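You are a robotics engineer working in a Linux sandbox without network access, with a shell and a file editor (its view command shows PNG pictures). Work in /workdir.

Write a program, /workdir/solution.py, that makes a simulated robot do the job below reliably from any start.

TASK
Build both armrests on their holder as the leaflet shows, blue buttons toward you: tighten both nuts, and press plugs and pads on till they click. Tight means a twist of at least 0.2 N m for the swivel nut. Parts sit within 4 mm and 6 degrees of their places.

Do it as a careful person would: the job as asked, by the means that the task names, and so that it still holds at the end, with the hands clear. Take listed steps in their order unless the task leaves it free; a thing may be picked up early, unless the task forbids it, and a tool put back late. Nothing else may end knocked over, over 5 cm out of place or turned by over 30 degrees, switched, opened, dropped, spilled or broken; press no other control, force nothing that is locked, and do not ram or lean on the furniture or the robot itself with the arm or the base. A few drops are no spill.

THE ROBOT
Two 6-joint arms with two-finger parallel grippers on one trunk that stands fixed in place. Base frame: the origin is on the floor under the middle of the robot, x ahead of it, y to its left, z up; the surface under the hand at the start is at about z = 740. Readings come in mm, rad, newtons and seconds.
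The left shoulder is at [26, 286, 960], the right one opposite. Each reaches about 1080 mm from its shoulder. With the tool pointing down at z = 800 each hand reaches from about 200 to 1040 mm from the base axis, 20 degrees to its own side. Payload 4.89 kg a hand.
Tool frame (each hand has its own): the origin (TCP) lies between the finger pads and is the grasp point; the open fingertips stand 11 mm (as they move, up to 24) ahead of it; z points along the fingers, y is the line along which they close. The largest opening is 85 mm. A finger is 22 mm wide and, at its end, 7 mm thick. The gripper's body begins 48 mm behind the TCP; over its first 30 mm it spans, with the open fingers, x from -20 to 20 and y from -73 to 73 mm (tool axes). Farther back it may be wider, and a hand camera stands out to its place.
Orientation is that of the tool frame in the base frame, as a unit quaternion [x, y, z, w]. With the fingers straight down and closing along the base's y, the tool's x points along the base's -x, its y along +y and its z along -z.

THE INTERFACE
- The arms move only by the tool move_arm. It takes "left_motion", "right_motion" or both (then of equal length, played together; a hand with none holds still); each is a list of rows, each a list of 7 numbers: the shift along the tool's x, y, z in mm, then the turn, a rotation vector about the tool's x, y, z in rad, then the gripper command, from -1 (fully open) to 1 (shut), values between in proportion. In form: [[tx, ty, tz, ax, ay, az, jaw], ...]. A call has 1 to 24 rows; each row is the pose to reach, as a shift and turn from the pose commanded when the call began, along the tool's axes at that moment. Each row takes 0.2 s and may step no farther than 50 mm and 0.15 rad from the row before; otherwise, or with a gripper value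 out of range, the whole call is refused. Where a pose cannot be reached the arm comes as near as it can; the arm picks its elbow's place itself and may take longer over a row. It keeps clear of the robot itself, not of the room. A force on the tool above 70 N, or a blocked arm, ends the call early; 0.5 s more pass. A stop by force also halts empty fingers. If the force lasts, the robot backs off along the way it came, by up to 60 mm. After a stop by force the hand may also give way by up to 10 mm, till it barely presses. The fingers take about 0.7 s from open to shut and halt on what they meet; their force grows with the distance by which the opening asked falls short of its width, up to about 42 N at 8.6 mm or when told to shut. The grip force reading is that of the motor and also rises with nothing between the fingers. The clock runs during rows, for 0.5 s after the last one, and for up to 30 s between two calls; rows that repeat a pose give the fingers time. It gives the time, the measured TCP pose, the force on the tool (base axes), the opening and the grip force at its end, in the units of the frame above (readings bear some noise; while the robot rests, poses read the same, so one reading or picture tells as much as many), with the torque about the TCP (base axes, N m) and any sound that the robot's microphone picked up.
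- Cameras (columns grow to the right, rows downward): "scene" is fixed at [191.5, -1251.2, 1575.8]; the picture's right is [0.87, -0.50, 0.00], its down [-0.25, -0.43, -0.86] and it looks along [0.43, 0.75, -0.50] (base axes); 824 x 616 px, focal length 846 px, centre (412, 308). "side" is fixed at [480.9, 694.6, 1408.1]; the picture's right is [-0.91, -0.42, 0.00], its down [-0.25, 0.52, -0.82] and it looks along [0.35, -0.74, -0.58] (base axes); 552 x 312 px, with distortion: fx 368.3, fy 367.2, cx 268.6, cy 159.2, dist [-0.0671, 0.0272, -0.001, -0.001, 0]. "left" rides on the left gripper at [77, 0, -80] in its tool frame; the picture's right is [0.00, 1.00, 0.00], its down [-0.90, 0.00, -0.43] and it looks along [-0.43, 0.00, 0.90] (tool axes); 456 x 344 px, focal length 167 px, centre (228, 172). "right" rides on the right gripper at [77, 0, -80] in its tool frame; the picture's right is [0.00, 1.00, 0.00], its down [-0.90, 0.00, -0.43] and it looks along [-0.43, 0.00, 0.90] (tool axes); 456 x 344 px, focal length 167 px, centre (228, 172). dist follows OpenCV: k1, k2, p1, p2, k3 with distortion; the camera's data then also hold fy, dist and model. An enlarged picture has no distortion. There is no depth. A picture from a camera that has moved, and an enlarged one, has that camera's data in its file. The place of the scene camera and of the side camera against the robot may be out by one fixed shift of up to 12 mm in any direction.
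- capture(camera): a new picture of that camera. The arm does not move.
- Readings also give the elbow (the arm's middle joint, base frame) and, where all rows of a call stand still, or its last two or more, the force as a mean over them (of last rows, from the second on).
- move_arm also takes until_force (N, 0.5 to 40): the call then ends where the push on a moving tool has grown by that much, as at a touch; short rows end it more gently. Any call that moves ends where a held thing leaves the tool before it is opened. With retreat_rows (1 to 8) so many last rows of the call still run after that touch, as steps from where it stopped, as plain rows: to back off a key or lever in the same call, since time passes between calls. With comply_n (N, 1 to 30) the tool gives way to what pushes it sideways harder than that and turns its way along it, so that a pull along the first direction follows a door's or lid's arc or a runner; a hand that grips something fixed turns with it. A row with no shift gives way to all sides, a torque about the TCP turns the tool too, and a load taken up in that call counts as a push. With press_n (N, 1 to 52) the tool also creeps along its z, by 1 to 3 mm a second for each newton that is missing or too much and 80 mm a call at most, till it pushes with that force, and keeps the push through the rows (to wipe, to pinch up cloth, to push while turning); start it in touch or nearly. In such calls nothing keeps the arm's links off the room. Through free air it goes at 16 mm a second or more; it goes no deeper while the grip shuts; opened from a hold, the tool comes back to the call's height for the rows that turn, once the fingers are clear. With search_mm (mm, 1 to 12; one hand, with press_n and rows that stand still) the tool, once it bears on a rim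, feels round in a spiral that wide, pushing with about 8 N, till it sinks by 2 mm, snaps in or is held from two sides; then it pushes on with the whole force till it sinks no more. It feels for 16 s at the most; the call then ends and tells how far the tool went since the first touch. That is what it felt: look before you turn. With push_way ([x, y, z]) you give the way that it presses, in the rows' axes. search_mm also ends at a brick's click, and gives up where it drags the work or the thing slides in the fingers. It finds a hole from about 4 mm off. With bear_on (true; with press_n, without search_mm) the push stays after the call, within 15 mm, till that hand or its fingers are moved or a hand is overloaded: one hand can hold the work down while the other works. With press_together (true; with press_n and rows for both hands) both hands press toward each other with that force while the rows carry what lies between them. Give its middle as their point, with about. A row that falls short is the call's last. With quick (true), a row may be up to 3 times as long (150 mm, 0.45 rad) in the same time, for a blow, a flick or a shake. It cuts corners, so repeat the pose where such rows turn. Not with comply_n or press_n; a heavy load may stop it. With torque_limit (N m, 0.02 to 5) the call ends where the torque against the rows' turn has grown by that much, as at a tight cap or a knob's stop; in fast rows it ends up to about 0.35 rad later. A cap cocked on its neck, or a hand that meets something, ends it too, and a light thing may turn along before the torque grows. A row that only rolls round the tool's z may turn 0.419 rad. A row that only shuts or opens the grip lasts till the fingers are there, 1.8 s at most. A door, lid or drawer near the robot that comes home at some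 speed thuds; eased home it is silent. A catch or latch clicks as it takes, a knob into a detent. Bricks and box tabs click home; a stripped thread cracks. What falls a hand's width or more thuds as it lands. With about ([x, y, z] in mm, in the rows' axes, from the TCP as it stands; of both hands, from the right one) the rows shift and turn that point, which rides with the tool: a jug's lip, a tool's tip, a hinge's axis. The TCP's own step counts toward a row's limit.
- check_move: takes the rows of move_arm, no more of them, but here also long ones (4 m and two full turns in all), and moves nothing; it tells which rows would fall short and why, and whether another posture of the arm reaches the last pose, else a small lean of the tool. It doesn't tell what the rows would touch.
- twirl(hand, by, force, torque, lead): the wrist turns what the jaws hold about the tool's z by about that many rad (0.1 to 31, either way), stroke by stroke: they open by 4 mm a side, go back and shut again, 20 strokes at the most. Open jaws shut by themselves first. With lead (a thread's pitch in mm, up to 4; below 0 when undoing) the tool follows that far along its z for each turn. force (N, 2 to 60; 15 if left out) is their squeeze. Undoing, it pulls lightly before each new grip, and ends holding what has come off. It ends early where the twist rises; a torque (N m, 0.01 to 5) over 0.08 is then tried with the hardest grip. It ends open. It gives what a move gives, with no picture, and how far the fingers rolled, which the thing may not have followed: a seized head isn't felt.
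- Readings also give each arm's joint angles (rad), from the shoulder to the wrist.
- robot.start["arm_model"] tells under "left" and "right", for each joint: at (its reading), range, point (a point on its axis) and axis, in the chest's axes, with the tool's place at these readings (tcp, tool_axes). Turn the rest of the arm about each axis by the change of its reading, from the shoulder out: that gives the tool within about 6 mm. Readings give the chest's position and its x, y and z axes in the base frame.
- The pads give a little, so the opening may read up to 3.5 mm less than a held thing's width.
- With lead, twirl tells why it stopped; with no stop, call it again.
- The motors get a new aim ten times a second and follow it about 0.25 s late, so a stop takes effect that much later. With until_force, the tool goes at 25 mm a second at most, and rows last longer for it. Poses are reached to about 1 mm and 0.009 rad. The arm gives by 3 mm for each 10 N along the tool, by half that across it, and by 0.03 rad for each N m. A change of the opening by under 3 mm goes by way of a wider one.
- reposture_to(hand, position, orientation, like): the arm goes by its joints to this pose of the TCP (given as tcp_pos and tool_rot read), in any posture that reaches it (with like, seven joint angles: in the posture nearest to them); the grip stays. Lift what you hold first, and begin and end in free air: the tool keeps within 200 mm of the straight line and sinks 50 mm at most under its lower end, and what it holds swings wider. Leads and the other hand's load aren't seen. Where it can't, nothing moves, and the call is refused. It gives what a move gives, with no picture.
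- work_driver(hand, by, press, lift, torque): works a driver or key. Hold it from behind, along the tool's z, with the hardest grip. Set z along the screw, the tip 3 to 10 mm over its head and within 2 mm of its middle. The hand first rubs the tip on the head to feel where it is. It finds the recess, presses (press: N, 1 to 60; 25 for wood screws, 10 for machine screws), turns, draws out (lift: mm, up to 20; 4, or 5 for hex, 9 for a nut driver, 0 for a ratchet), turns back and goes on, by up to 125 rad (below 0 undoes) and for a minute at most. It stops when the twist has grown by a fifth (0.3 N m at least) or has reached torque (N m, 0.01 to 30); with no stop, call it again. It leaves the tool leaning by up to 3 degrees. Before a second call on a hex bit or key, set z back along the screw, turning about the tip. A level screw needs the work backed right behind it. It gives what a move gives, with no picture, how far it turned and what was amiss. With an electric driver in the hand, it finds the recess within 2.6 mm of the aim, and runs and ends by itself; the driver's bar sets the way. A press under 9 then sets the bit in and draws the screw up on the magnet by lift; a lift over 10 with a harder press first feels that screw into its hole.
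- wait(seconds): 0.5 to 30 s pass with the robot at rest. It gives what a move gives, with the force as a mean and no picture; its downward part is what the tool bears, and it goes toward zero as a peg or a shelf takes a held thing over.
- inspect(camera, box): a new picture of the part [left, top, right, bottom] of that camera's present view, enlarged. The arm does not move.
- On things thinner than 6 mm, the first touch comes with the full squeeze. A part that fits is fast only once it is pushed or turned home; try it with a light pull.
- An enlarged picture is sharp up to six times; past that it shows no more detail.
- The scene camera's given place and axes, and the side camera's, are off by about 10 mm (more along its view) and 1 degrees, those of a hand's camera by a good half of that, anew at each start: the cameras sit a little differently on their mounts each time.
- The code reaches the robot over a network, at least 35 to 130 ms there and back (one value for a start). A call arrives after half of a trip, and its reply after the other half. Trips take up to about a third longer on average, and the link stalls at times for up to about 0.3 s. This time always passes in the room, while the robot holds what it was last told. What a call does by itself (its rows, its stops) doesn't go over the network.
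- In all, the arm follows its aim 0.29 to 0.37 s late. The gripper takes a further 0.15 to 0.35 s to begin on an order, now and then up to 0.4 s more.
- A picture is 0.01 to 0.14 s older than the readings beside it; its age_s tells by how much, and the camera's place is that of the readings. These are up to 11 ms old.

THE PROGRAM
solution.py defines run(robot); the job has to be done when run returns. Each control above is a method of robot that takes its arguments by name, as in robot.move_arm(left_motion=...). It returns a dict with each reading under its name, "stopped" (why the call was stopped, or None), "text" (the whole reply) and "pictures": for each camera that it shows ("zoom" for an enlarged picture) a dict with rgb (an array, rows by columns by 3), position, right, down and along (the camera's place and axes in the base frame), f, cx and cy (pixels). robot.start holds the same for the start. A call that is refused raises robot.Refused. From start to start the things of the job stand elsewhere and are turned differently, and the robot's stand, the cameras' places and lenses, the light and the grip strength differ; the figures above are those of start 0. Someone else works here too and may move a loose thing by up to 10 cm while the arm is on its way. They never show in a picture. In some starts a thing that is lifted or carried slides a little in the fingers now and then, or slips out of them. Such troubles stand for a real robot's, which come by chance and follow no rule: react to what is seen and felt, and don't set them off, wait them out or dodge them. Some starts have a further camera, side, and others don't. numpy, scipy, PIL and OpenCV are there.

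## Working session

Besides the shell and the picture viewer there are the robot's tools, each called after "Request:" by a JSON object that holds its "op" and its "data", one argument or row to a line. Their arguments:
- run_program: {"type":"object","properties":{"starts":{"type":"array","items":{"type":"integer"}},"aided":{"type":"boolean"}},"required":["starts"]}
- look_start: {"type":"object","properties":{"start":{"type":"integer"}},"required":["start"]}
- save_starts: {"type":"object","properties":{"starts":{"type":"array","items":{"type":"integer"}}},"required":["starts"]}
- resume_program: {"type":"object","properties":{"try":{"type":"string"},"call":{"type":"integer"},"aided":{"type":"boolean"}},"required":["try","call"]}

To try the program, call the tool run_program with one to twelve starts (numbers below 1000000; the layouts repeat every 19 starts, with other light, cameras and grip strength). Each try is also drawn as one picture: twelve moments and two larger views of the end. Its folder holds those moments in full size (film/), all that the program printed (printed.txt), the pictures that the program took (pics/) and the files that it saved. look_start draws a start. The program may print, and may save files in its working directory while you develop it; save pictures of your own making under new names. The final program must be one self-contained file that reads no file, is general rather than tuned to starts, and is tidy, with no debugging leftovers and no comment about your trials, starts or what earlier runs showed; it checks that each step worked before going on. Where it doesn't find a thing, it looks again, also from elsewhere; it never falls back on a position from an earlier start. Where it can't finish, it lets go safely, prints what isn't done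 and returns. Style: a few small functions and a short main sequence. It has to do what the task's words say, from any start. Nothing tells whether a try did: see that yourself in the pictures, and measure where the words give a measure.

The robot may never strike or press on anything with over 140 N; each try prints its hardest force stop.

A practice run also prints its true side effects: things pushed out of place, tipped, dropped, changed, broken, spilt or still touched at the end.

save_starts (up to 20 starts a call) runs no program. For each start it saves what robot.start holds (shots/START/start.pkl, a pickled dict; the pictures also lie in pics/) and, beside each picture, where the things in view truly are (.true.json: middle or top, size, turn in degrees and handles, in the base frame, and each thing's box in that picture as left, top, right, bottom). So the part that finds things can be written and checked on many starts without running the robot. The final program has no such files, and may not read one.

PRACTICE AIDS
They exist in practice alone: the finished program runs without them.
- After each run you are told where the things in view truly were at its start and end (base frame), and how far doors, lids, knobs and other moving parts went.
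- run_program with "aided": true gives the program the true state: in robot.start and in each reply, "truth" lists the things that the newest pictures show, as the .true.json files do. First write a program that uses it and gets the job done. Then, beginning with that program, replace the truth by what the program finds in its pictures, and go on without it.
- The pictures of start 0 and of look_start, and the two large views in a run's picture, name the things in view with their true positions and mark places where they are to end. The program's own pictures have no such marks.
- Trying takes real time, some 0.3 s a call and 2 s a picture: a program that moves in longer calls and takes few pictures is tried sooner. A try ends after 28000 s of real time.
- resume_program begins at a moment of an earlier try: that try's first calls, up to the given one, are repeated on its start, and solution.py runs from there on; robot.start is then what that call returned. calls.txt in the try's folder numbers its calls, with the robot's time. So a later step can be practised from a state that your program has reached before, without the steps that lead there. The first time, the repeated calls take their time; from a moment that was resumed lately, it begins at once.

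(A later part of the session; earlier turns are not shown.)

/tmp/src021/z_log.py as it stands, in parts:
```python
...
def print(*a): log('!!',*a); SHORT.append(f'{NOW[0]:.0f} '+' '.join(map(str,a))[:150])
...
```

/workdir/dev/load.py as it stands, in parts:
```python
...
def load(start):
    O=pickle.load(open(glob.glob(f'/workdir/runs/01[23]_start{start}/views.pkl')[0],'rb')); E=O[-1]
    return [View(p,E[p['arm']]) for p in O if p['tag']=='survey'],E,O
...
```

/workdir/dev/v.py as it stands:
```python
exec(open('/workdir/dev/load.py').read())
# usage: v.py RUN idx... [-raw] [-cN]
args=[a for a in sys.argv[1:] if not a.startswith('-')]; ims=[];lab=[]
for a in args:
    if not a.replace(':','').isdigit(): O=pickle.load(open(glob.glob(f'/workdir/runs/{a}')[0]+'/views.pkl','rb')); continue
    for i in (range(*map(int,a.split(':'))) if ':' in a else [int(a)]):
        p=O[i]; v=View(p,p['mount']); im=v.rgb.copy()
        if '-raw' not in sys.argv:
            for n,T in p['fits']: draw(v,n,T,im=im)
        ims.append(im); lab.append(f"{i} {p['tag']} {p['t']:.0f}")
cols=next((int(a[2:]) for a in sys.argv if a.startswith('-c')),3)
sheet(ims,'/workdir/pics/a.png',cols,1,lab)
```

```bash
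cd /workdir && sed -n '/^442#174/,/^492/p' runs/021_start130/log.txt | cut -c1-200;  sed -n '/^846#336/,/^9[0-9][0-9]#/p' runs/021_start130/log.txt | cut -c1-160 | head; echo; sed -n '/^516#212/,+7p' runs/021_start122/log.txt | cut -c1-160; echo; grep -h -E "left the tool|heard: thud" runs/019*/log.txt runs/021*/log.txt | wc -l; echo; grep -v -E "seen|inspected|search" runs/021_start117/log.txt | sed -n '/== sleeve 1/,$p' | head -40 | cut -c1-200
```

```text
442#174   close 44 [ 0.8 -1.   0.  -0.1] 0.36
453#179 !! Looking again: the collar is not in the fingers.
469#188     search collar (0,) [([658.0, -154.0, 747.0], 0.44), ([788.0, -159.0, 768.0], 0.14), ([588.0, 121.0, 757.0], 0.09)]
492#196   examine 49 collar [ 658. -154.  747.] [(array([ 657.6, -153.5,  739.7,  141.9,    0. ,    0. ]), array([ 658., -153.,  747.]))] cpu 119 [([905.0, 476.0, 748.0], [34.0, 58.0, 16.0]), ([658.0,
846#336 !! Looking again: the collar is not in the fingers.
861#342   seen 92 collar [799.6  34.7 762.   -0.3] 0.29
861#342   seen 93 collar [799.6  34.7 762.   -0.3] 0.28
861#342   inspected collar {'least': 0.17}
892#353 update 94 4 () missing [] cpu 175
892#353 == collar 1 cpu 175
907#358   seen 98 collar [799.7  34.8 761.3  -0.2] 0.28

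516#212 !! Looking again: the collar is not in the fingers.
530#217   seen 62 collar [750.7  34.2 762.7   0.8] 0.31
530#217   seen 63 collar [750.7  34.2 762.7   0.8] 0.3
530#217   inspected collar {'least': 0.17}
561#228 update 64 4 () missing [] cpu 124
561#228 == collar 1 cpu 124
576#233   seen 68 collar [750.6  34.3 763.    0.9] 0.31
576#233   seen 69 collar [750.6  34.3 763.    0.9] 0.3

26

778#333 == sleeve 1 cpu 146
778#333 put_on sleeve arm1 cost 7 w46 L0/0 from [ 901.4  380.1  739.7 -132.1    0.     0. ] to [849.5  84.4 777.7   1.3   0.    0. ]
792#338   close 91 [0.1 0.  0.  0.1] 0.67
800#341   took w 45.6 31.6
803#342 ==== DROP sleeve [872.6 220.2 848.8 -60.    0.2   0.1]
805#343     left [872.7 219.5 967.5] w 60.7  ['heard: thud'] 
814#348 !! Looking again: the sleeve is not in the fingers.
850#366   examine 97 sleeve [850.  84. 859.] [] cpu 172 [([853.0, 355.0, 761.0], [46.0, 104.0, 162.0]), ([851.0, -105.0, 859.0], [46.0, 104.0, 162.0])]
928#387   examine 104 sleeve [852. 354. 764.] [(array([848.1, 274.8, 758.5,  -3.3,   0.1, -88.1]), array([853., 356., 761.]))] cpu 187 [([853.0, 355.0, 761.0], [46.0, 104.0, 162.0]), ([851.0, -105.0, 
928#387 update 100 4 () missing [] cpu 188
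928#387 == sleeve 1 cpu 188
928#387 restage sleeve arm1 cost 29 w57.5 L38/50 from [848.1 274.8 758.5  -3.3   0.1 -88.1] to [835.4 413.  739.7 -60.    0.    0. ]
949#391   close 107 [-0.6  0.   0.6 -0. ] 0.36
957#394   took w 65.7 31.0
964#397   held 108 [ 3.6  0.  -6.6 -0.5 -7.6  1.1]
968#399     lower 6.2 [-0.1 -0.4] F [-0.2 -0.4 -0.3] stop
974#402   held 109 [-0.1  0.  -1.  -0.3  1.2 -0.4]
977#404     lower 9.5 [0.5 0.3] F [-0.7 -0.8  1.5] stop
983#408 !! Looking again: something lies under the sleeve.
995#416 update 110 4 () missing [] cpu 194
995#416 == sleeve 1 cpu 194
995#416 restage sleeve arm1 cost 29 w57.5 L38/50 from [847.6 275.5 758.5  -3.4   0.1 -88.1] to [835.4 413.  739.7 -60.    0.    0. ]
1001#418   close 114 [ 0.2 -0.1 -4.1 -0. ] 0.35
1009#421   took w 65.6 31.4
1016#424   held 115 [ 4.   0.  -7.2 -0.3 -8.2  0.3]
1019#426     lower 6.3 [ 0.4 -0.4] F [ 0.9 -0.7  0.1] stop
1026#429   held 116 [-1.4  0.  -0.1 -0.2  0.1  0. ]
1029#431     lower 7.8 [0.9 0. ] F [-0.3  0.7  1.6] stop
1035#435 !! Looking again: something lies under the sleeve.
1047#443 update 117 4 () missing [] cpu 198
1047#443 == sleeve 1 cpu 198
1047#443 restage sleeve arm1 cost 29 w57.5 L38/50 from [847.5 271.4 758.5  -3.8   0.1 -88.1] to [835.4 413.  739.7 -60.    0.    0. ]
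1052#445   close 121 [ 2.1 -0.1 -4.1 -0. ] 0.36
1060#448   took w 65.5 31.6
1067#451   held 122 [ 3.8 -0.  -6.7  0.5 -8.3  1. ]
1070#453     lower 6.6 [0.4 0. ] F [ 0.  -0.5  0. ] stop
1077#456   held 123 [-1.3  0.  -0.1  0.1  0.1 -0. ]
1080#458     lower 9.4 [ 0.3 -0.5] F [0.8 1.  0.2] stop
1086#462 !! Looking again: something lies under the sleeve.
1098#470 update 124 4 () missing [] cpu 201
```

```bash
cd /workdir && sed -n '/took w/,$p' runs/021_start132/log.txt | cut -c1-230 | head -24; echo; sed -n '/^1494/,$p' runs/021_start130/log.txt | cut -c1-200 | head -14; echo; sed -n '/DROP latch/,$p' runs/021_start127/log.txt | cut -c1-200 | head -28
```

```text
151#64   took w 42.4 23.3
155#65     right [1014.9 -483.7 1010.4] w 0.0 stopped in row 13 (right hand): the held thing left the tool; the commanded pose is now the measured one ['heard: thud'] 
159#67 !! Looking again: the column is not in the fingers.
167#75     search column (0,) [([855.0, -345.0, 763.0], 0.05), ([968.0, -547.0, 796.0], 0.04), ([860.0, -284.0, 754.0], 0.04)]
167#75 update 27 4 () missing ['column'] cpu 63
217#106     search column (0,) [([853.0, 114.0, 763.0], 0.09), ([836.0, -302.0, 763.0], 0.07), ([849.0, 119.0, 781.0], 0.06)]
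217#106 update 31 15 () missing ['column'] cpu 80
279#139     search column (0,) [([821.0, 48.0, 763.0], 0.09), ([835.0, -60.0, 763.0], 0.07), ([888.0, 336.0, 796.0], 0.06)]
279#139 update 46 15 () missing ['column'] cpu 100
342#171     search column (0,) [([860.0, 8.0, 763.0], 0.13), ([837.0, -299.0, 763.0], 0.09), ([739.0, -309.0, 763.0], 0.06)]
342#171 update 61 15 () missing ['column'] cpu 112
370#180     search column (0,) [([744.0, -302.0, 763.0], 0.07), ([740.0, -343.0, 763.0], 0.07), ([776.0, -229.0, 763.0], 0.06)]
370#180     search column (12,) [([772.0, -228.0, 775.0], 0.07), ([744.0, -339.0, 775.0], 0.07), ([745.0, -302.0, 775.0], 0.06)]
370#180 update 76 4 ([0, 12],) missing ['column'] cpu 123
401#190     search column (0,) [([819.0, 8.0, 763.0], 0.07), ([771.0, 29.0, 781.0], 0.06), ([862.0, 29.0, 754.0], 0.06)]
401#190     search column (12,) [([777.0, -20.0, 766.0], 0.07), ([772.0, 7.0, 775.0], 0.06), ([851.0, 28.0, 766.0], 0.06)]
401#190 update 80 4 ([0, 12],) missing ['column'] cpu 133
401#190 !! Stopped: a column is not to be found. Not done: right column, left column, right collar, left collar, right plug, left plug, right sleeve, left sleeve, right latch, left latch, right disc, left disc, right plate, left p
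415#191 end cpu 133


938#372 ==== DROP latch [764.6  83.3 921.8   0.5   0.1   0.3]
948#378 !! Looking again: the latch is not in the fingers.
956#382   seen 97 latch [764.   83.4 898.4  -0.2] 0.07
956#382   seen 98 latch [764.   83.4 898.4  -0.2] 0.19
970#389   seen 99 latch [764.6  83.8 898.2  -2.2] 0.03
970#389   seen 100 latch [764.6  83.8 898.2  -2.2] 0.09
970#389   seen 101 latch [764.6  83.8 898.2  -2.2] 0.15
984#396   examine 102 latch [764.  84. 903.] [] cpu 180 [([767.0, 87.0, 911.0], [16.0, 16.0, 27.0]), ([764.0, -106.0, 903.0], [16.0, 16.0, 27.0])]
1016#407     search latch (0,) [([668.0, -230.0, 748.0], 0.06), ([1008.0, 313.0, 748.0], 0.01), ([773.0, -170.0, 748.0], 0.01)]
1016#407 update 105 4 () missing ['latch'] cpu 185
1034#415     search latch (0,) [([666.0, -236.0, 748.0], 0.09), ([777.0, -168.0, 748.0], 0.01)]
1034#415     search latch (12,) [([679.0, -244.0, 766.0], 0.07), ([773.0, -165.0, 760.0], 0.01), ([792.0, -167.0, 760.0], 0.01)]
1034#415     search latch (21,) [([674.0, -231.0, 769.0], 0.04), ([682.0, -246.0, 775.0], 0.04), ([833.0, -70.0, 769.0], 0.02)]
1034#415     search latch (37,) [([687.0, -250.0, 791.0], 0.06), ([770.0, -139.0, 785.0], 0.02), ([765.0, -174.0, 785.0], 0.01)]
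1034#415     search latch (124,) [([769.0, -26.0, 878.0], 0.01), ([765.0, -157.0, 872.0], 0.01), ([770.0, -0.0, 878.0], 0.01)]
1034#415     search latch (161,) [([734.0, 41.0, 909.0], 0.01), ([754.0, 6.0, 909.0], 0.01), ([766.0, -14.0, 909.0], 0.01)]
1034#415 update 109 4 ([0, 12, 21, 37, 124, 161],) missing ['latch'] cpu 192
1077#431   examine 117 disc [889. 499. 743.] [(array([889.2, 498.9, 739.7,   6. ,   0. ,   0. ]), array([889., 499., 743.]))] cpu 195 [([889.0, 500.0, 744.0], [40.0, 40.0, 8.0]), ([540.0, -161.0, 744.
1097#439   examine 120 nut [ 698. -339.  747.] [(array([ 698.9, -339. ,  738.5,   84. ,   -0.1,   -0.7]), array([ 699., -339.,  745.]))] cpu 201 [([615.0, 113.0, 747.0], [26.0, 26.0, 14.0])]
1117#446   examine 123 plate [ 874. -283.  748.] [(array([ 874.1, -283.1,  738.5, -177.6,    0.4,    0.5]), array([ 874., -283.,  748.]))] cpu 208 [([626.0, 199.0, 749.0], [48.0, 150.0, 19.0]), ([874.
1117#446     search latch (0,) [([776.0, 113.0, 748.0], 0.02), ([769.0, -62.0, 748.0], 0.01), ([669.0, 202.0, 754.0], 0.01)]
1117#446     search latch (12,) [([801.0, 205.0, 760.0], 0.18), ([790.0, 218.0, 760.0], 0.01), ([667.0, 210.0, 760.0], 0.01)]
1117#446     search latch (21,) [([817.0, 175.0, 769.0], 0.16), ([822.0, 215.0, 769.0], 0.14), ([781.0, 205.0, 769.0], 0.01)]
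1117#446     search latch (37,) [([809.0, 195.0, 791.0], 0.16), ([876.0, 36.0, 785.0], 0.06), ([680.0, 199.0, 785.0], 0.01)]
1117#446     search latch (124,) [([785.0, 126.0, 872.0], 0.17), ([768.0, 81.0, 872.0], 0.04), ([798.0, 88.0, 878.0], 0.04)]
1117#446     search latch (161,) [([763.0, 81.0, 909.0], 0.14), ([712.0, -63.0, 909.0], 0.01), ([783.0, 86.0, 909.0], 0.01)]
1117#446 update 113 4 ([0, 12, 21, 37, 124, 161],) missing ['latch'] cpu 215
1177#478     search latch (0,) [([820.0, 177.0, 748.0], 0.2), ([801.0, 169.0, 754.0], 0.19), ([819.0, 158.0, 754.0], 0.09)]
```

```bash
cd /workdir && export OMP_NUM_THREADS=1 OPENBLAS_NUM_THREADS=1 && sed -n '/DROP sleeve/,$p' runs/021_start130/log.txt | grep -E "DROP|search|examine|restage|shove|!!" | cut -c1-210 | head -24; python - <<'E'
import pickle,numpy as np
O=pickle.load(open('/workdir/runs/021_start132/views.pkl','rb'))
for i in range(27,76):
    p=O[i]; d=np.array([1112,-349,765])-p['position']; u=p['cx']+p['f']*(d@p['right'])/(d@p['along']); v=p['cy']+p['f']*(d@p['down'])/(d@p['along'])
    if 0<u<456 and 0<v<344: print(i,round(u),round(v),end='; ')
E
python dev/v.py 021_start127 97 98 102 021_start117 107 108 109 -c3
```

```text
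1022#408 ==== DROP sleeve [ 821.2 -205.1  894.3   14.2   -0.     0.3]
1032#414 !! Looking again: the sleeve is not in the fingers.
1068#432   examine 114 sleeve [ 800. -156.  859.] [] cpu 198 [([680.0, 366.0, 821.0], [46.0, 104.0, 162.0]), ([532.0, -295.0, 761.0], [46.0, 104.0, 162.0])]
1094#440     search sleeve (0,) [([786.0, -27.0, 821.0], 0.06), ([798.0, -54.0, 764.0], 0.05), ([810.0, 69.0, 799.0], 0.05)]
1127#456   examine 125 nut [611. 267. 747.] [(array([611.4, 267.9, 739.7,   6. ,   0. ,   0. ]), array([611., 268., 747.]))] cpu 206 [([612.0, 268.0, 747.0], [26.0, 26.0, 14.0])]
1127#456     search sleeve (0,) [([804.0, -67.0, 764.0], 0.04), ([890.0, -277.0, 764.0], 0.04), ([930.0, -277.0, 764.0], 0.04)]
1127#456     search sleeve (12,) [([795.0, -126.0, 833.0], 0.05), ([890.0, -277.0, 776.0], 0.05), ([781.0, -66.0, 776.0], 0.04)]
1127#456     search sleeve (21,) [([791.0, -151.0, 820.0], 0.05), ([789.0, -51.0, 820.0], 0.05), ([790.0, -76.0, 820.0], 0.04)]
1127#456     search sleeve (37,) [([765.0, -51.0, 836.0], 0.05), ([795.0, -31.0, 836.0], 0.05), ([785.0, -56.0, 801.0], 0.04)]
1127#456     search sleeve (124,) [([655.0, -35.0, 888.0], 0.03), ([794.0, -221.0, 945.0], 0.02), ([789.0, -150.0, 888.0], 0.02)]
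1169#464     search sleeve (0,) [([790.0, -45.0, 764.0], 0.05), ([796.0, 47.0, 764.0], 0.05), ([772.0, -41.0, 764.0], 0.03)]
1169#464     search sleeve (12,) [([780.0, -54.0, 776.0], 0.06), ([650.0, -115.0, 811.0], 0.05), ([803.0, 40.0, 776.0], 0.03)]
1169#464     search sleeve (21,) [([648.0, -116.0, 820.0], 0.08), ([789.0, 51.0, 785.0], 0.05), ([800.0, -77.0, 785.0], 0.04)]
1169#464     search sleeve (37,) [([649.0, -110.0, 836.0], 0.11), ([779.0, -51.0, 801.0], 0.04), ([660.0, 110.0, 801.0], 0.03)]
1169#464     search sleeve (124,) [([667.0, -107.0, 888.0], 0.22), ([652.0, -116.0, 888.0], 0.1), ([655.0, -26.0, 888.0], 0.06)]
1204#472   examine 132 sleeve [ 667. -107.  888.] [] cpu 249 [([680.0, 366.0, 821.0], [46.0, 104.0, 162.0]), ([532.0, -295.0, 761.0], [46.0, 104.0, 162.0])]
1249#503     search sleeve (0,) [([533.0, -296.0, 764.0], 0.42), ([459.0, -256.0, 764.0], 0.26), ([469.0, -272.0, 799.0], 0.18)]
1272#511   examine 150 sleeve [ 533. -296.  764.] [(array([ 461.6, -257.3,  757. , -118.7,    0.4,  -87.9]), array([ 533., -296.,  760.]))] cpu 266 [([680.0, 366.0, 821.0], [46.0, 104.0, 162.0]), ([532.0, -295.
1272#511 restage sleeve arm-1 cost 29 w57.5 L38/50 from [ 461.6 -257.3  757.  -118.7    0.4  -87.9] to [ 513.3 -337.7  739.7  -60.     0.     0. ]
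1325#531   examine 155 sleeve [ 513. -338.  821.] [(array([ 419.5, -324.4,  756.9,  -94.6,   -0.6,  -87.7]), array([ 500., -331.,  760.]))] cpu 281 [([680.0, 366.0, 821.0], [46.0, 104.0, 162.0]), ([500.0, -330.
1325#531 restage sleeve arm-1 cost 28 w57.5 L38/50 from [ 419.5 -324.4  756.9  -94.6   -0.6  -87.7] to [ 538.3 -287.6  739.7  -60.     0.     0. ]
1373#550   examine 160 sleeve [ 538. -288.  821.] [(array([ 490.1, -300.7,  767.9,  103.3,    0. ,   92.6]), array([ 569., -282.,  764.]))] cpu 291 [([680.0, 366.0, 821.0], [46.0, 104.0, 162.0]), ([570.0, -282.
1373#550 restage sleeve arm-1 cost 29 w57.5 L43/50 from [ 490.1 -300.7  767.9  103.3    0.    92.6] to [ 513.3 -337.7  739.7   60.     0.     0. ]
1419#569   examine 165 sleeve [ 513. -338.  821.] [(array([ 479.1, -309.2,  758.3,   56.6,   -0.4,   88.1]), array([ 547., -354.,  761.]))] cpu 300 [([680.0, 366.0, 821.0], [46.0, 104.0, 162.0]), ([546.0, -353.
27 342 250; 28 292 275; 34 293 274; 39 74 261; 48 334 211; 49 148 226; 64 380 306; 69 184 333; 
```

View /workdir/pics/a.png

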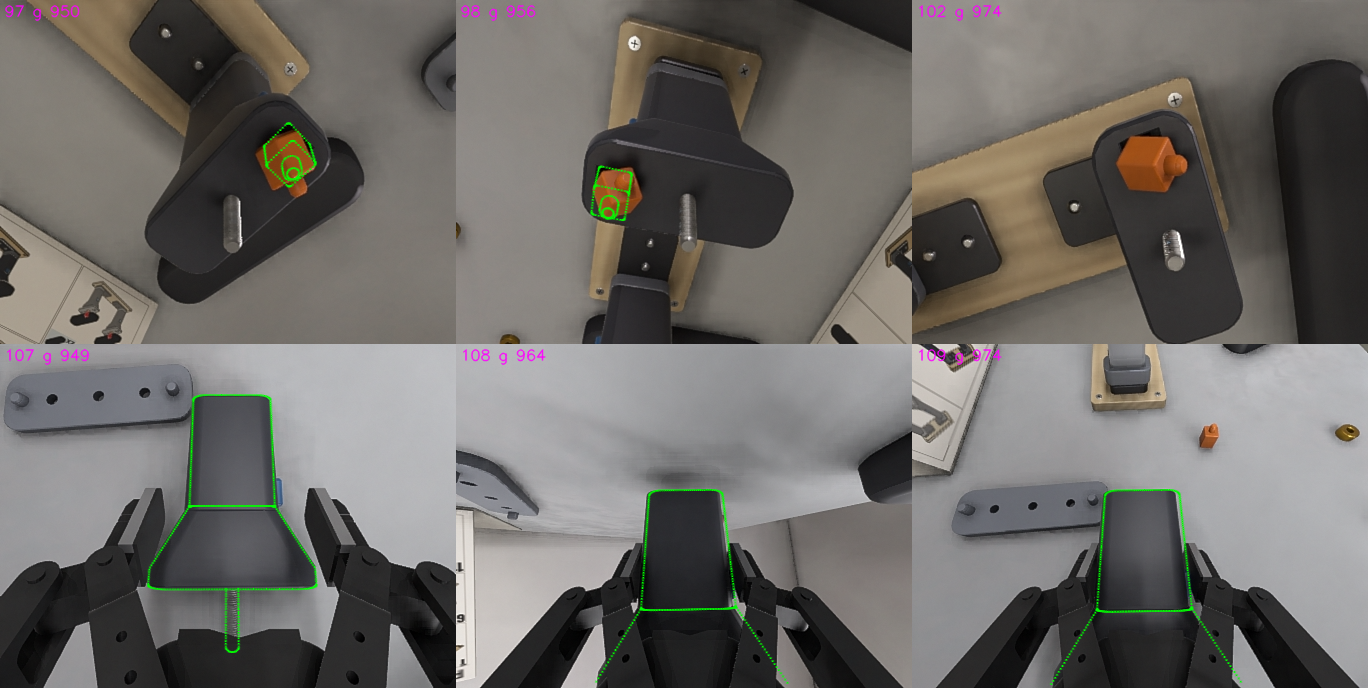

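```bash
cd /workdir && export OMP_NUM_THREADS=1 OPENBLAS_NUM_THREADS=1 && tail -16 runs/021_start130/log.txt | grep -E "DROP|search|examine|restage|shove|!!" | cut -c1-210 | head -3; sed -n '/^1499/,$p' runs/021_start130/log.txt | grep -E "search|examine" | head -5 | cut -c1-200; python dev/v.py 021_start132 27 28 48 -c3
```

```text
1708#719   examine 226 sleeve [ 408. -378.  764.] [] cpu 358 [([680.0, 366.0, 821.0], [46.0, 104.0, 162.0]), ([409.0, -376.0, 761.0], [46.0, 104.0, 162.0])]
1731#727     search sleeve (0,) [([931.0, -277.0, 764.0], 0.04), ([804.0, -66.0, 764.0], 0.04), ([791.0, -117.0, 799.0], 0.04)]
1731#727     search sleeve (12,) [([890.0, -276.0, 776.0], 0.05), ([844.0, -305.0, 776.0], 0.05), ([780.0, -66.0, 776.0], 0.05)]
1510#609     search sleeve (0,) [([409.0, -413.0, 799.0], 0.07), ([801.0, -307.0, 821.0], 0.07), ([465.0, -378.0, 799.0], 0.05)]
1556#640     search sleeve (0,) [([576.0, 163.0, 821.0], 0.16), ([813.0, -316.0, 821.0], 0.09), ([446.0, -378.0, 821.0], 0.08)]
1576#647   examine 193 sleeve [576. 163. 821.] [] cpu 329 [([680.0, 366.0, 821.0], [46.0, 104.0, 162.0]), ([409.0, -376.0, 761.0], [46.0, 104.0, 162.0])]
1628#679     search sleeve (0,) [([681.0, 360.0, 821.0], 0.09), ([590.0, 132.0, 821.0], 0.07), ([793.0, -17.0, 799.0], 0.06)]
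1685#711     search sleeve (0,) [([408.0, -378.0, 764.0], 0.19), ([492.0, 124.0, 821.0], 0.1), ([456.0, -366.0, 799.0], 0.09)]
```

View /workdir/pics/a.png

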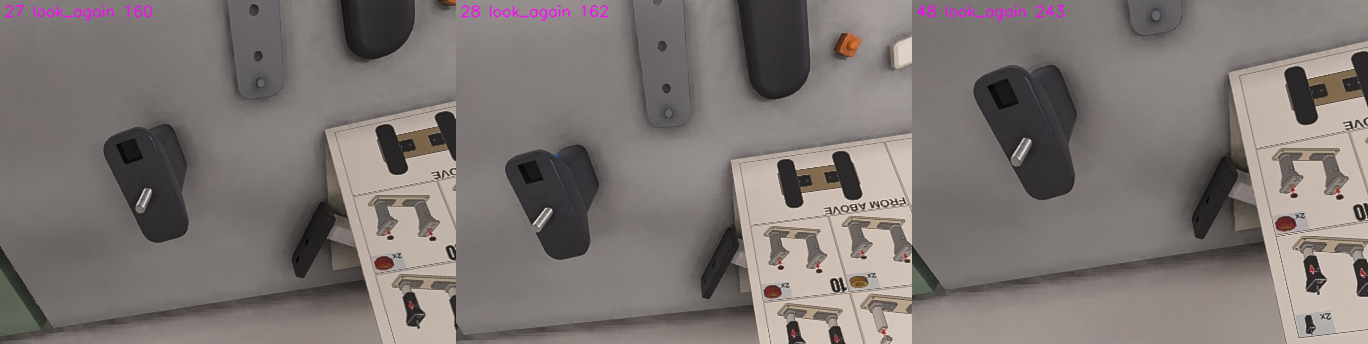

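```bash
cd /workdir; ls; wc -l src/*; cat mk.sh; cat src/a_geo.py src/b_parts.py
```

```text
dev
final.py
mk.sh
pics
runs
shots
solution.py
src
start0
   128 src/a_geo.py
    70 src/b_parts.py
   162 src/c_view.py
   173 src/d_arm.py
    99 src/e_find.py
   168 src/f_plan.py
   219 src/g_bench.py
   374 src/h_job.py
   106 src/m0.py
    72 src/t4.py
    96 src/t_m2.py
    84 src/t_m3.py
   135 src/t_mech.py
    36 src/t_survey.py
   131 src/v0.py
    35 src/z_drop.py
    73 src/z_log.py
    20 src/z_slip.py
  2181 total
cd /workdir/src; cat [a-h]_*.py > ../final.py; cat ../final.py z_log.py > ../solution.py; python -m pyflakes ../final.py 2>/dev/null; python -c "import ast;ast.parse(open('/workdir/solution.py').read())"; wc -l ../final.py
"""Builds two armrests on their holder. Lengths are in mm, angles in degrees, poses are 4 x 4 matrices."""
import re
from collections import Counter
from contextlib import contextmanager, suppress
from dataclasses import dataclass
from functools import lru_cache
from itertools import product

import cv2
import numpy as np
from numpy.linalg import inv, norm
from scipy.ndimage import maximum_filter
from scipy.spatial.transform import Rotation

TABLE = 739.7


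class Setback(Exception):
    """A step went otherwise than planned: the robot has to look again before it goes on."""


# ---------------------------------------------------------------- geometry

def pose(x=0.0, y=0.0, z=0.0, yaw=0.0, pitch=0.0, roll=0.0):
    angles = np.radians([yaw, pitch, roll])
    (a, b, c), (u, v, w) = np.cos(angles), np.sin(angles)
    return np.array([[a * b, a * v * w - u * c, a * v * c + u * w, x],
                     [u * b, u * v * w + a * c, u * v * c - a * w, y],
                     [-v, b * w, b * c, z], [0, 0, 0, 1]])


def apply(T, points):
    return np.asarray(points) @ T[:3, :3].T + T[:3, 3]


def raised(T, height):
    return pose(z=height) @ T


def unit(v):
    return v / (norm(v, axis=-1, keepdims=True) + 1e-9)


def twist(T):
    """Shift and rotation vector of a pose."""
    return np.r_[T[:3, 3], Rotation.from_matrix(T[:3, :3]).as_rotvec()]


def placed(position, rotation):
    T = np.eye(4)
    T[:3, 3], T[:3, :3] = position, rotation.as_matrix()
    return T


def between(A, B, share):
    step = share * twist(inv(A) @ B)
    return A @ placed(step[:3], Rotation.from_rotvec(step[3:]))


def ring(z, length, width=None, radius=None, x=0.0, y=0.0):
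    """The 28 corners of a level rounded rectangle or circle."""
    width = width or length
    radius = radius or width / 2
    angle = np.radians(np.repeat([0, 90, 180, 270], 7) + np.tile(np.linspace(0.5, 89.5, 7), 4))
    c, s = np.cos(angle), np.sin(angle)
    return np.c_[x + np.sign(c) * (length / 2 - radius) + radius * c,
                 y + np.sign(s) * (width / 2 - radius) + radius * s, np.full(28, z)]


def block(bottom, top, length, width=None, radius=None, x=0.0, y=0.0, bevel=0.0):
    width = width or length
    radius = radius or width / 2
    rings = [ring(z, length, width, radius, x, y) for z in (bottom, top - bevel)]
    if bevel:
        rings.append(ring(top, length - 2 * bevel, width - 2 * bevel, max(radius - bevel, 0.3), x, y))
    return rings


class Shape:
    """Convex solids, each a stack of rings, and marks: the rims of holes in the underside and in faces that look up."""

    def __init__(self, solids, marks=(), sharp=True):
        edges, self.solids = [], []
        cap = np.tile([0, 0, 1.0], (1, 28, 1))
        for k, rings in enumerate(solids):
            V = np.array(rings)
            W = np.roll(V, -1, 1)
            side = unit(np.cross(W[:-1] - V[:-1] + W[1:] - V[1:], V[1:] - V[:-1]))
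            N = np.concatenate([-cap, side, cap])
            flags = np.zeros((len(V), 28, 2)) + [0, k]
            edges.append(np.dstack([V[:-1], V[1:], side, np.roll(side, 1, 1), flags[1:]]))
            flags[0, :, 0], flags[-1, :, 0] = True, sharp
            edges.append(np.dstack([V, W, N[:-1], N[1:], flags]))
            D = (N * np.concatenate([V[:1], V[:-1], V[-1:]])).sum(-1)
            self.solids.append((N.reshape(-1, 3)[27:-27], D.ravel()[27:-27], V.reshape(-1, 3)))
        for mark in marks:
            facing = cap[0] * np.sign(mark[0, 2] - 1)
            edges.append(np.c_[mark, np.roll(mark, -1, 0), facing, facing, np.tile([2, -1], (28, 1))])
        self.ledges = {mark[0, 2] for mark in marks if mark[0, 2] > 1}
        E = np.concatenate([e.reshape(-1, 14) for e in edges])
        length = norm(E[:, 3:6] - E[:, :3], axis=1)
        count = np.ceil(length / 1.5).astype(int).clip(1)
        share = np.concatenate([(np.arange(n) + 0.5) / n for n in count])[:, None]
        E = np.repeat(E, count, 0)
        self.points = E[:, :3] * (1 - share) + E[:, 3:6] * share
        self.tangent, self.sides = unit(E[:, 3:6] - E[:, :3]), (E[:, 6:9], E[:, 9:12])
        self.crease, self.owner = E[:, 12], E[:, 13]
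        self.weight = np.repeat(length / count, count) * np.maximum(self.crease, 1)
        self.half = np.ptp(self.points, axis=0) / 2
        self.middle = self.points.min(0) + self.half
        self.radius = norm(self.points - self.middle, axis=1).max()
        self.skin = self.points[np.unique(np.round(self.points / 12), axis=0, return_index=True)[1]]

    def visible(self, eye):
        """Indices of the edge points that are seen from the eye."""
        sight = eye - self.points
        first, second = ((sight * side).sum(1) > 0 for side in self.sides)
        seen = np.flatnonzero((first != second) | (second & (self.crease > 0)))
        for k, (N, D, _) in enumerate(self.solids):
            rate = sight[seen] @ N.T + 1e-9
            t = (D - 0.3 - self.points[seen] @ N.T) / rate
            hidden = np.where(rate < 0, t, 0).max(1).clip(0) < np.where(rate > 0, t, 1).min(1)
            seen = seen[~hidden | (self.owner[seen] == k)]
        return seen

    def distance(self, points):
        return np.min([(points @ N.T - D).max(1) for N, D, _ in self.solids], axis=0)


SHAPES = dict(
    holder=Shape([block(0, 11.2, 100, 254, 6)] + [block(11.2, 26, 8, y=y, bevel=2) for y in (-65, -37, 37, 65)],
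                 [ring(12, 8.2, x=x, y=y) for x in (-39, 39) for y in (-116, 116)]),
    leaflet=Shape([[ring(0, 200, 420, 0.1, x=100), ring(257, 0.4, 420, 0.1, x=148.5)]]),
    column=Shape([block(0, 9, 49.8, 90.8, 7, y=-26.5), block(9, 112, 40.2, 19.7, 3.3, bevel=2.3)],
                 [ring(112, 34.8, 14.6, 0.1), ring(9, 9.1, y=-30), ring(9, 9.1, y=-58)]),
    collar=Shape([block(0, 15.3, 57.5, 33.7, 9.7)], [ring(15.3, 43.2, 21.2, 0.1)]),
    plug=Shape([block(9.7, 21, 44.8, 22.9, 4.1, bevel=2.9), block(0, 9.7, 33.9, 13.8, 1)]),
    sleeve=Shape([block(0, 76, 57, 35.3, 10),
                  [ring(76, 57, 35.3, 10), ring(113.5, 103.4, 45.4, 13.8), ring(122.7, 103.4, 45.4, 13.8)],
                  block(122.7, 162, 8, bevel=1)], [ring(123, 17.6, 17.6, 0.1, x=-36.8)]),
    latch=Shape([block(1.2, 18.8, 15.7, 15.7, 1.3), block(18.8, 27, 7.9, bevel=1.4)]),
    disc=Shape([block(0.4, 7.1, 40)], [ring(7.1, 8.9)]),
    plate=Shape([block(0.3, 9.3, 149.3, 47.4, 14.6)] + [block(9.3, 18.3, 10, x=x, bevel=1.6) for x in (-60, 60)],
                [ring(z, 8.8, x=x) for x in (-37, 0, 37) for z in (0.3, 9.3)]),
    spacer=Shape([block(0, 7.3, 22, bevel=0.6)], [ring(7.3, 10.4)]),
    nut=Shape([block(4.3, 13.7, 25.7, bevel=1.4), block(0, 4.3, 18.4)], [ring(13.7, 8.6), ring(13.7, 12.1), ring(0, 8.6)]),
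    pad=Shape([[ring(z, 215 - 2 * inset, 57 - 2 * inset, 25 - inset) for z, inset in ((1, 0), (23.5, 0), (28, 3.5), (31.5, 11))]],
              [ring(0.9, 10.5, x=-60), ring(0.9, 10.5, x=60), ring(0.9, 30, 30, 0.1)], sharp=False),
)


@dataclass
class Kind:
    """What is known of a kind of part besides its shape."""
    turns: int      # how many turns about its upright axis leave it looking the same
    tint: tuple     # lightness, redness and yellowness against the table
    base: str       # the part that it is lined up with
    height: float   # of its underside over the table, once in place
    entry: float    # how far it sinks from the first touch
    pinches: tuple  # x and z of the point pinched, turn of the closing line, width, depth of the fingertips
    falls: tuple    # pitch and roll of the ways in which it may lie besides upright
    drop: float = 0.0   # how far over its place the fingers have to let it go
    ahead: float = 0.0  # its place along x, from the armrest's axis


ROUND = 24
SIDES = ((0, 90), (0, -90), (90, 0), (-90, 0))
KINDS = dict(
    column=Kind(1, (-0.65, 0, 0), "holder", 12, 14,
                ((0, 90, 0, 20, 16), (0, 90, 90, 40, 16), (0, 52, 0, 20, 12), (0, 52, 90, 40, 10)),
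                ((93, 0), (-93, 0), (0, -95), (0, 121))),
    collar=Kind(2, (-0.4, 0, 0), "column", 22, 102, ((0, 8, 0, 34, 5), (0, 8, 90, 58, 5)), SIDES[::2], drop=34),
    plug=Kind(2, (0.3, 0, 0), "column", 114, 10, ((0, 15, 0, 23, 4.5), (0, 15, 90, 45, 4.5), (0, 12, 90, 45, 2.5)),
              (*SIDES[::2], (0, 65), (61, 0), (0, 180))),
    sleeve=Kind(1, (-0.6, 0, 0), "plug", 38, 97,
                ((0, 116, 0, 46, 18), (0, 55, 0, 35.5, 10), (0, 48, 90, 57.5, 10), (0, 144, 0, 8, 10), (0, 144, 90, 8, 10)),
                ((0, 92.6), (0, -92.6), (101.6, 0), (-101.6, 0))),
    latch=Kind(4, (-0.4, 0.43, 0.42), "sleeve", 149.5, 12.5, ((0, 14, 0, 16, 3.5), (0, 14, 90, 16, 3.5)), SIDES[:1],
               drop=3.5, ahead=-37),
    disc=Kind(ROUND, (0.25, 0, 0), "sleeve", 162, 38, ((0, 6, 0, 40, 4.5),), SIDES[:1]),
    plate=Kind(2, (-0.2, 0, -0.04), "sleeve", 170, 30,
               (*((x, 7, 0, 48, 5.5) for x in (0, -30, 30)), *((x, 14.5, 90, 10, 4) for x in (-60, 60))),
               ((0, 180), (0, 157), (0, 90))),
    spacer=Kind(ROUND, (-0.2, 0.17, 0.55), "plate", 180, 20, ((0, 6, 0, 22, 4.5),), SIDES[:1]),
    nut=Kind(ROUND, (-0.45, 0.62, 0.09), "plate", 194.5, 5.5, ((0, 10, 0, 25.5, 5.5), (0, 7, 0, 25.5, 3)), ((0, 50), (0, 90), (0, 180))),
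    pad=Kind(2, (-0.75, 0, 0), "plate", 180, 9.5,
             tuple((x, z, 0, 58, depth) for x in (0, -40, 40) for z, depth in ((14, 10), (21, 7))), ((0, 180), (0, 90))),
)


@dataclass(eq=False)
class Thing:
    name: str
    T: np.ndarray

    @property
    def middle(self):
        return apply(self.T, SHAPES[self.name].middle)
```

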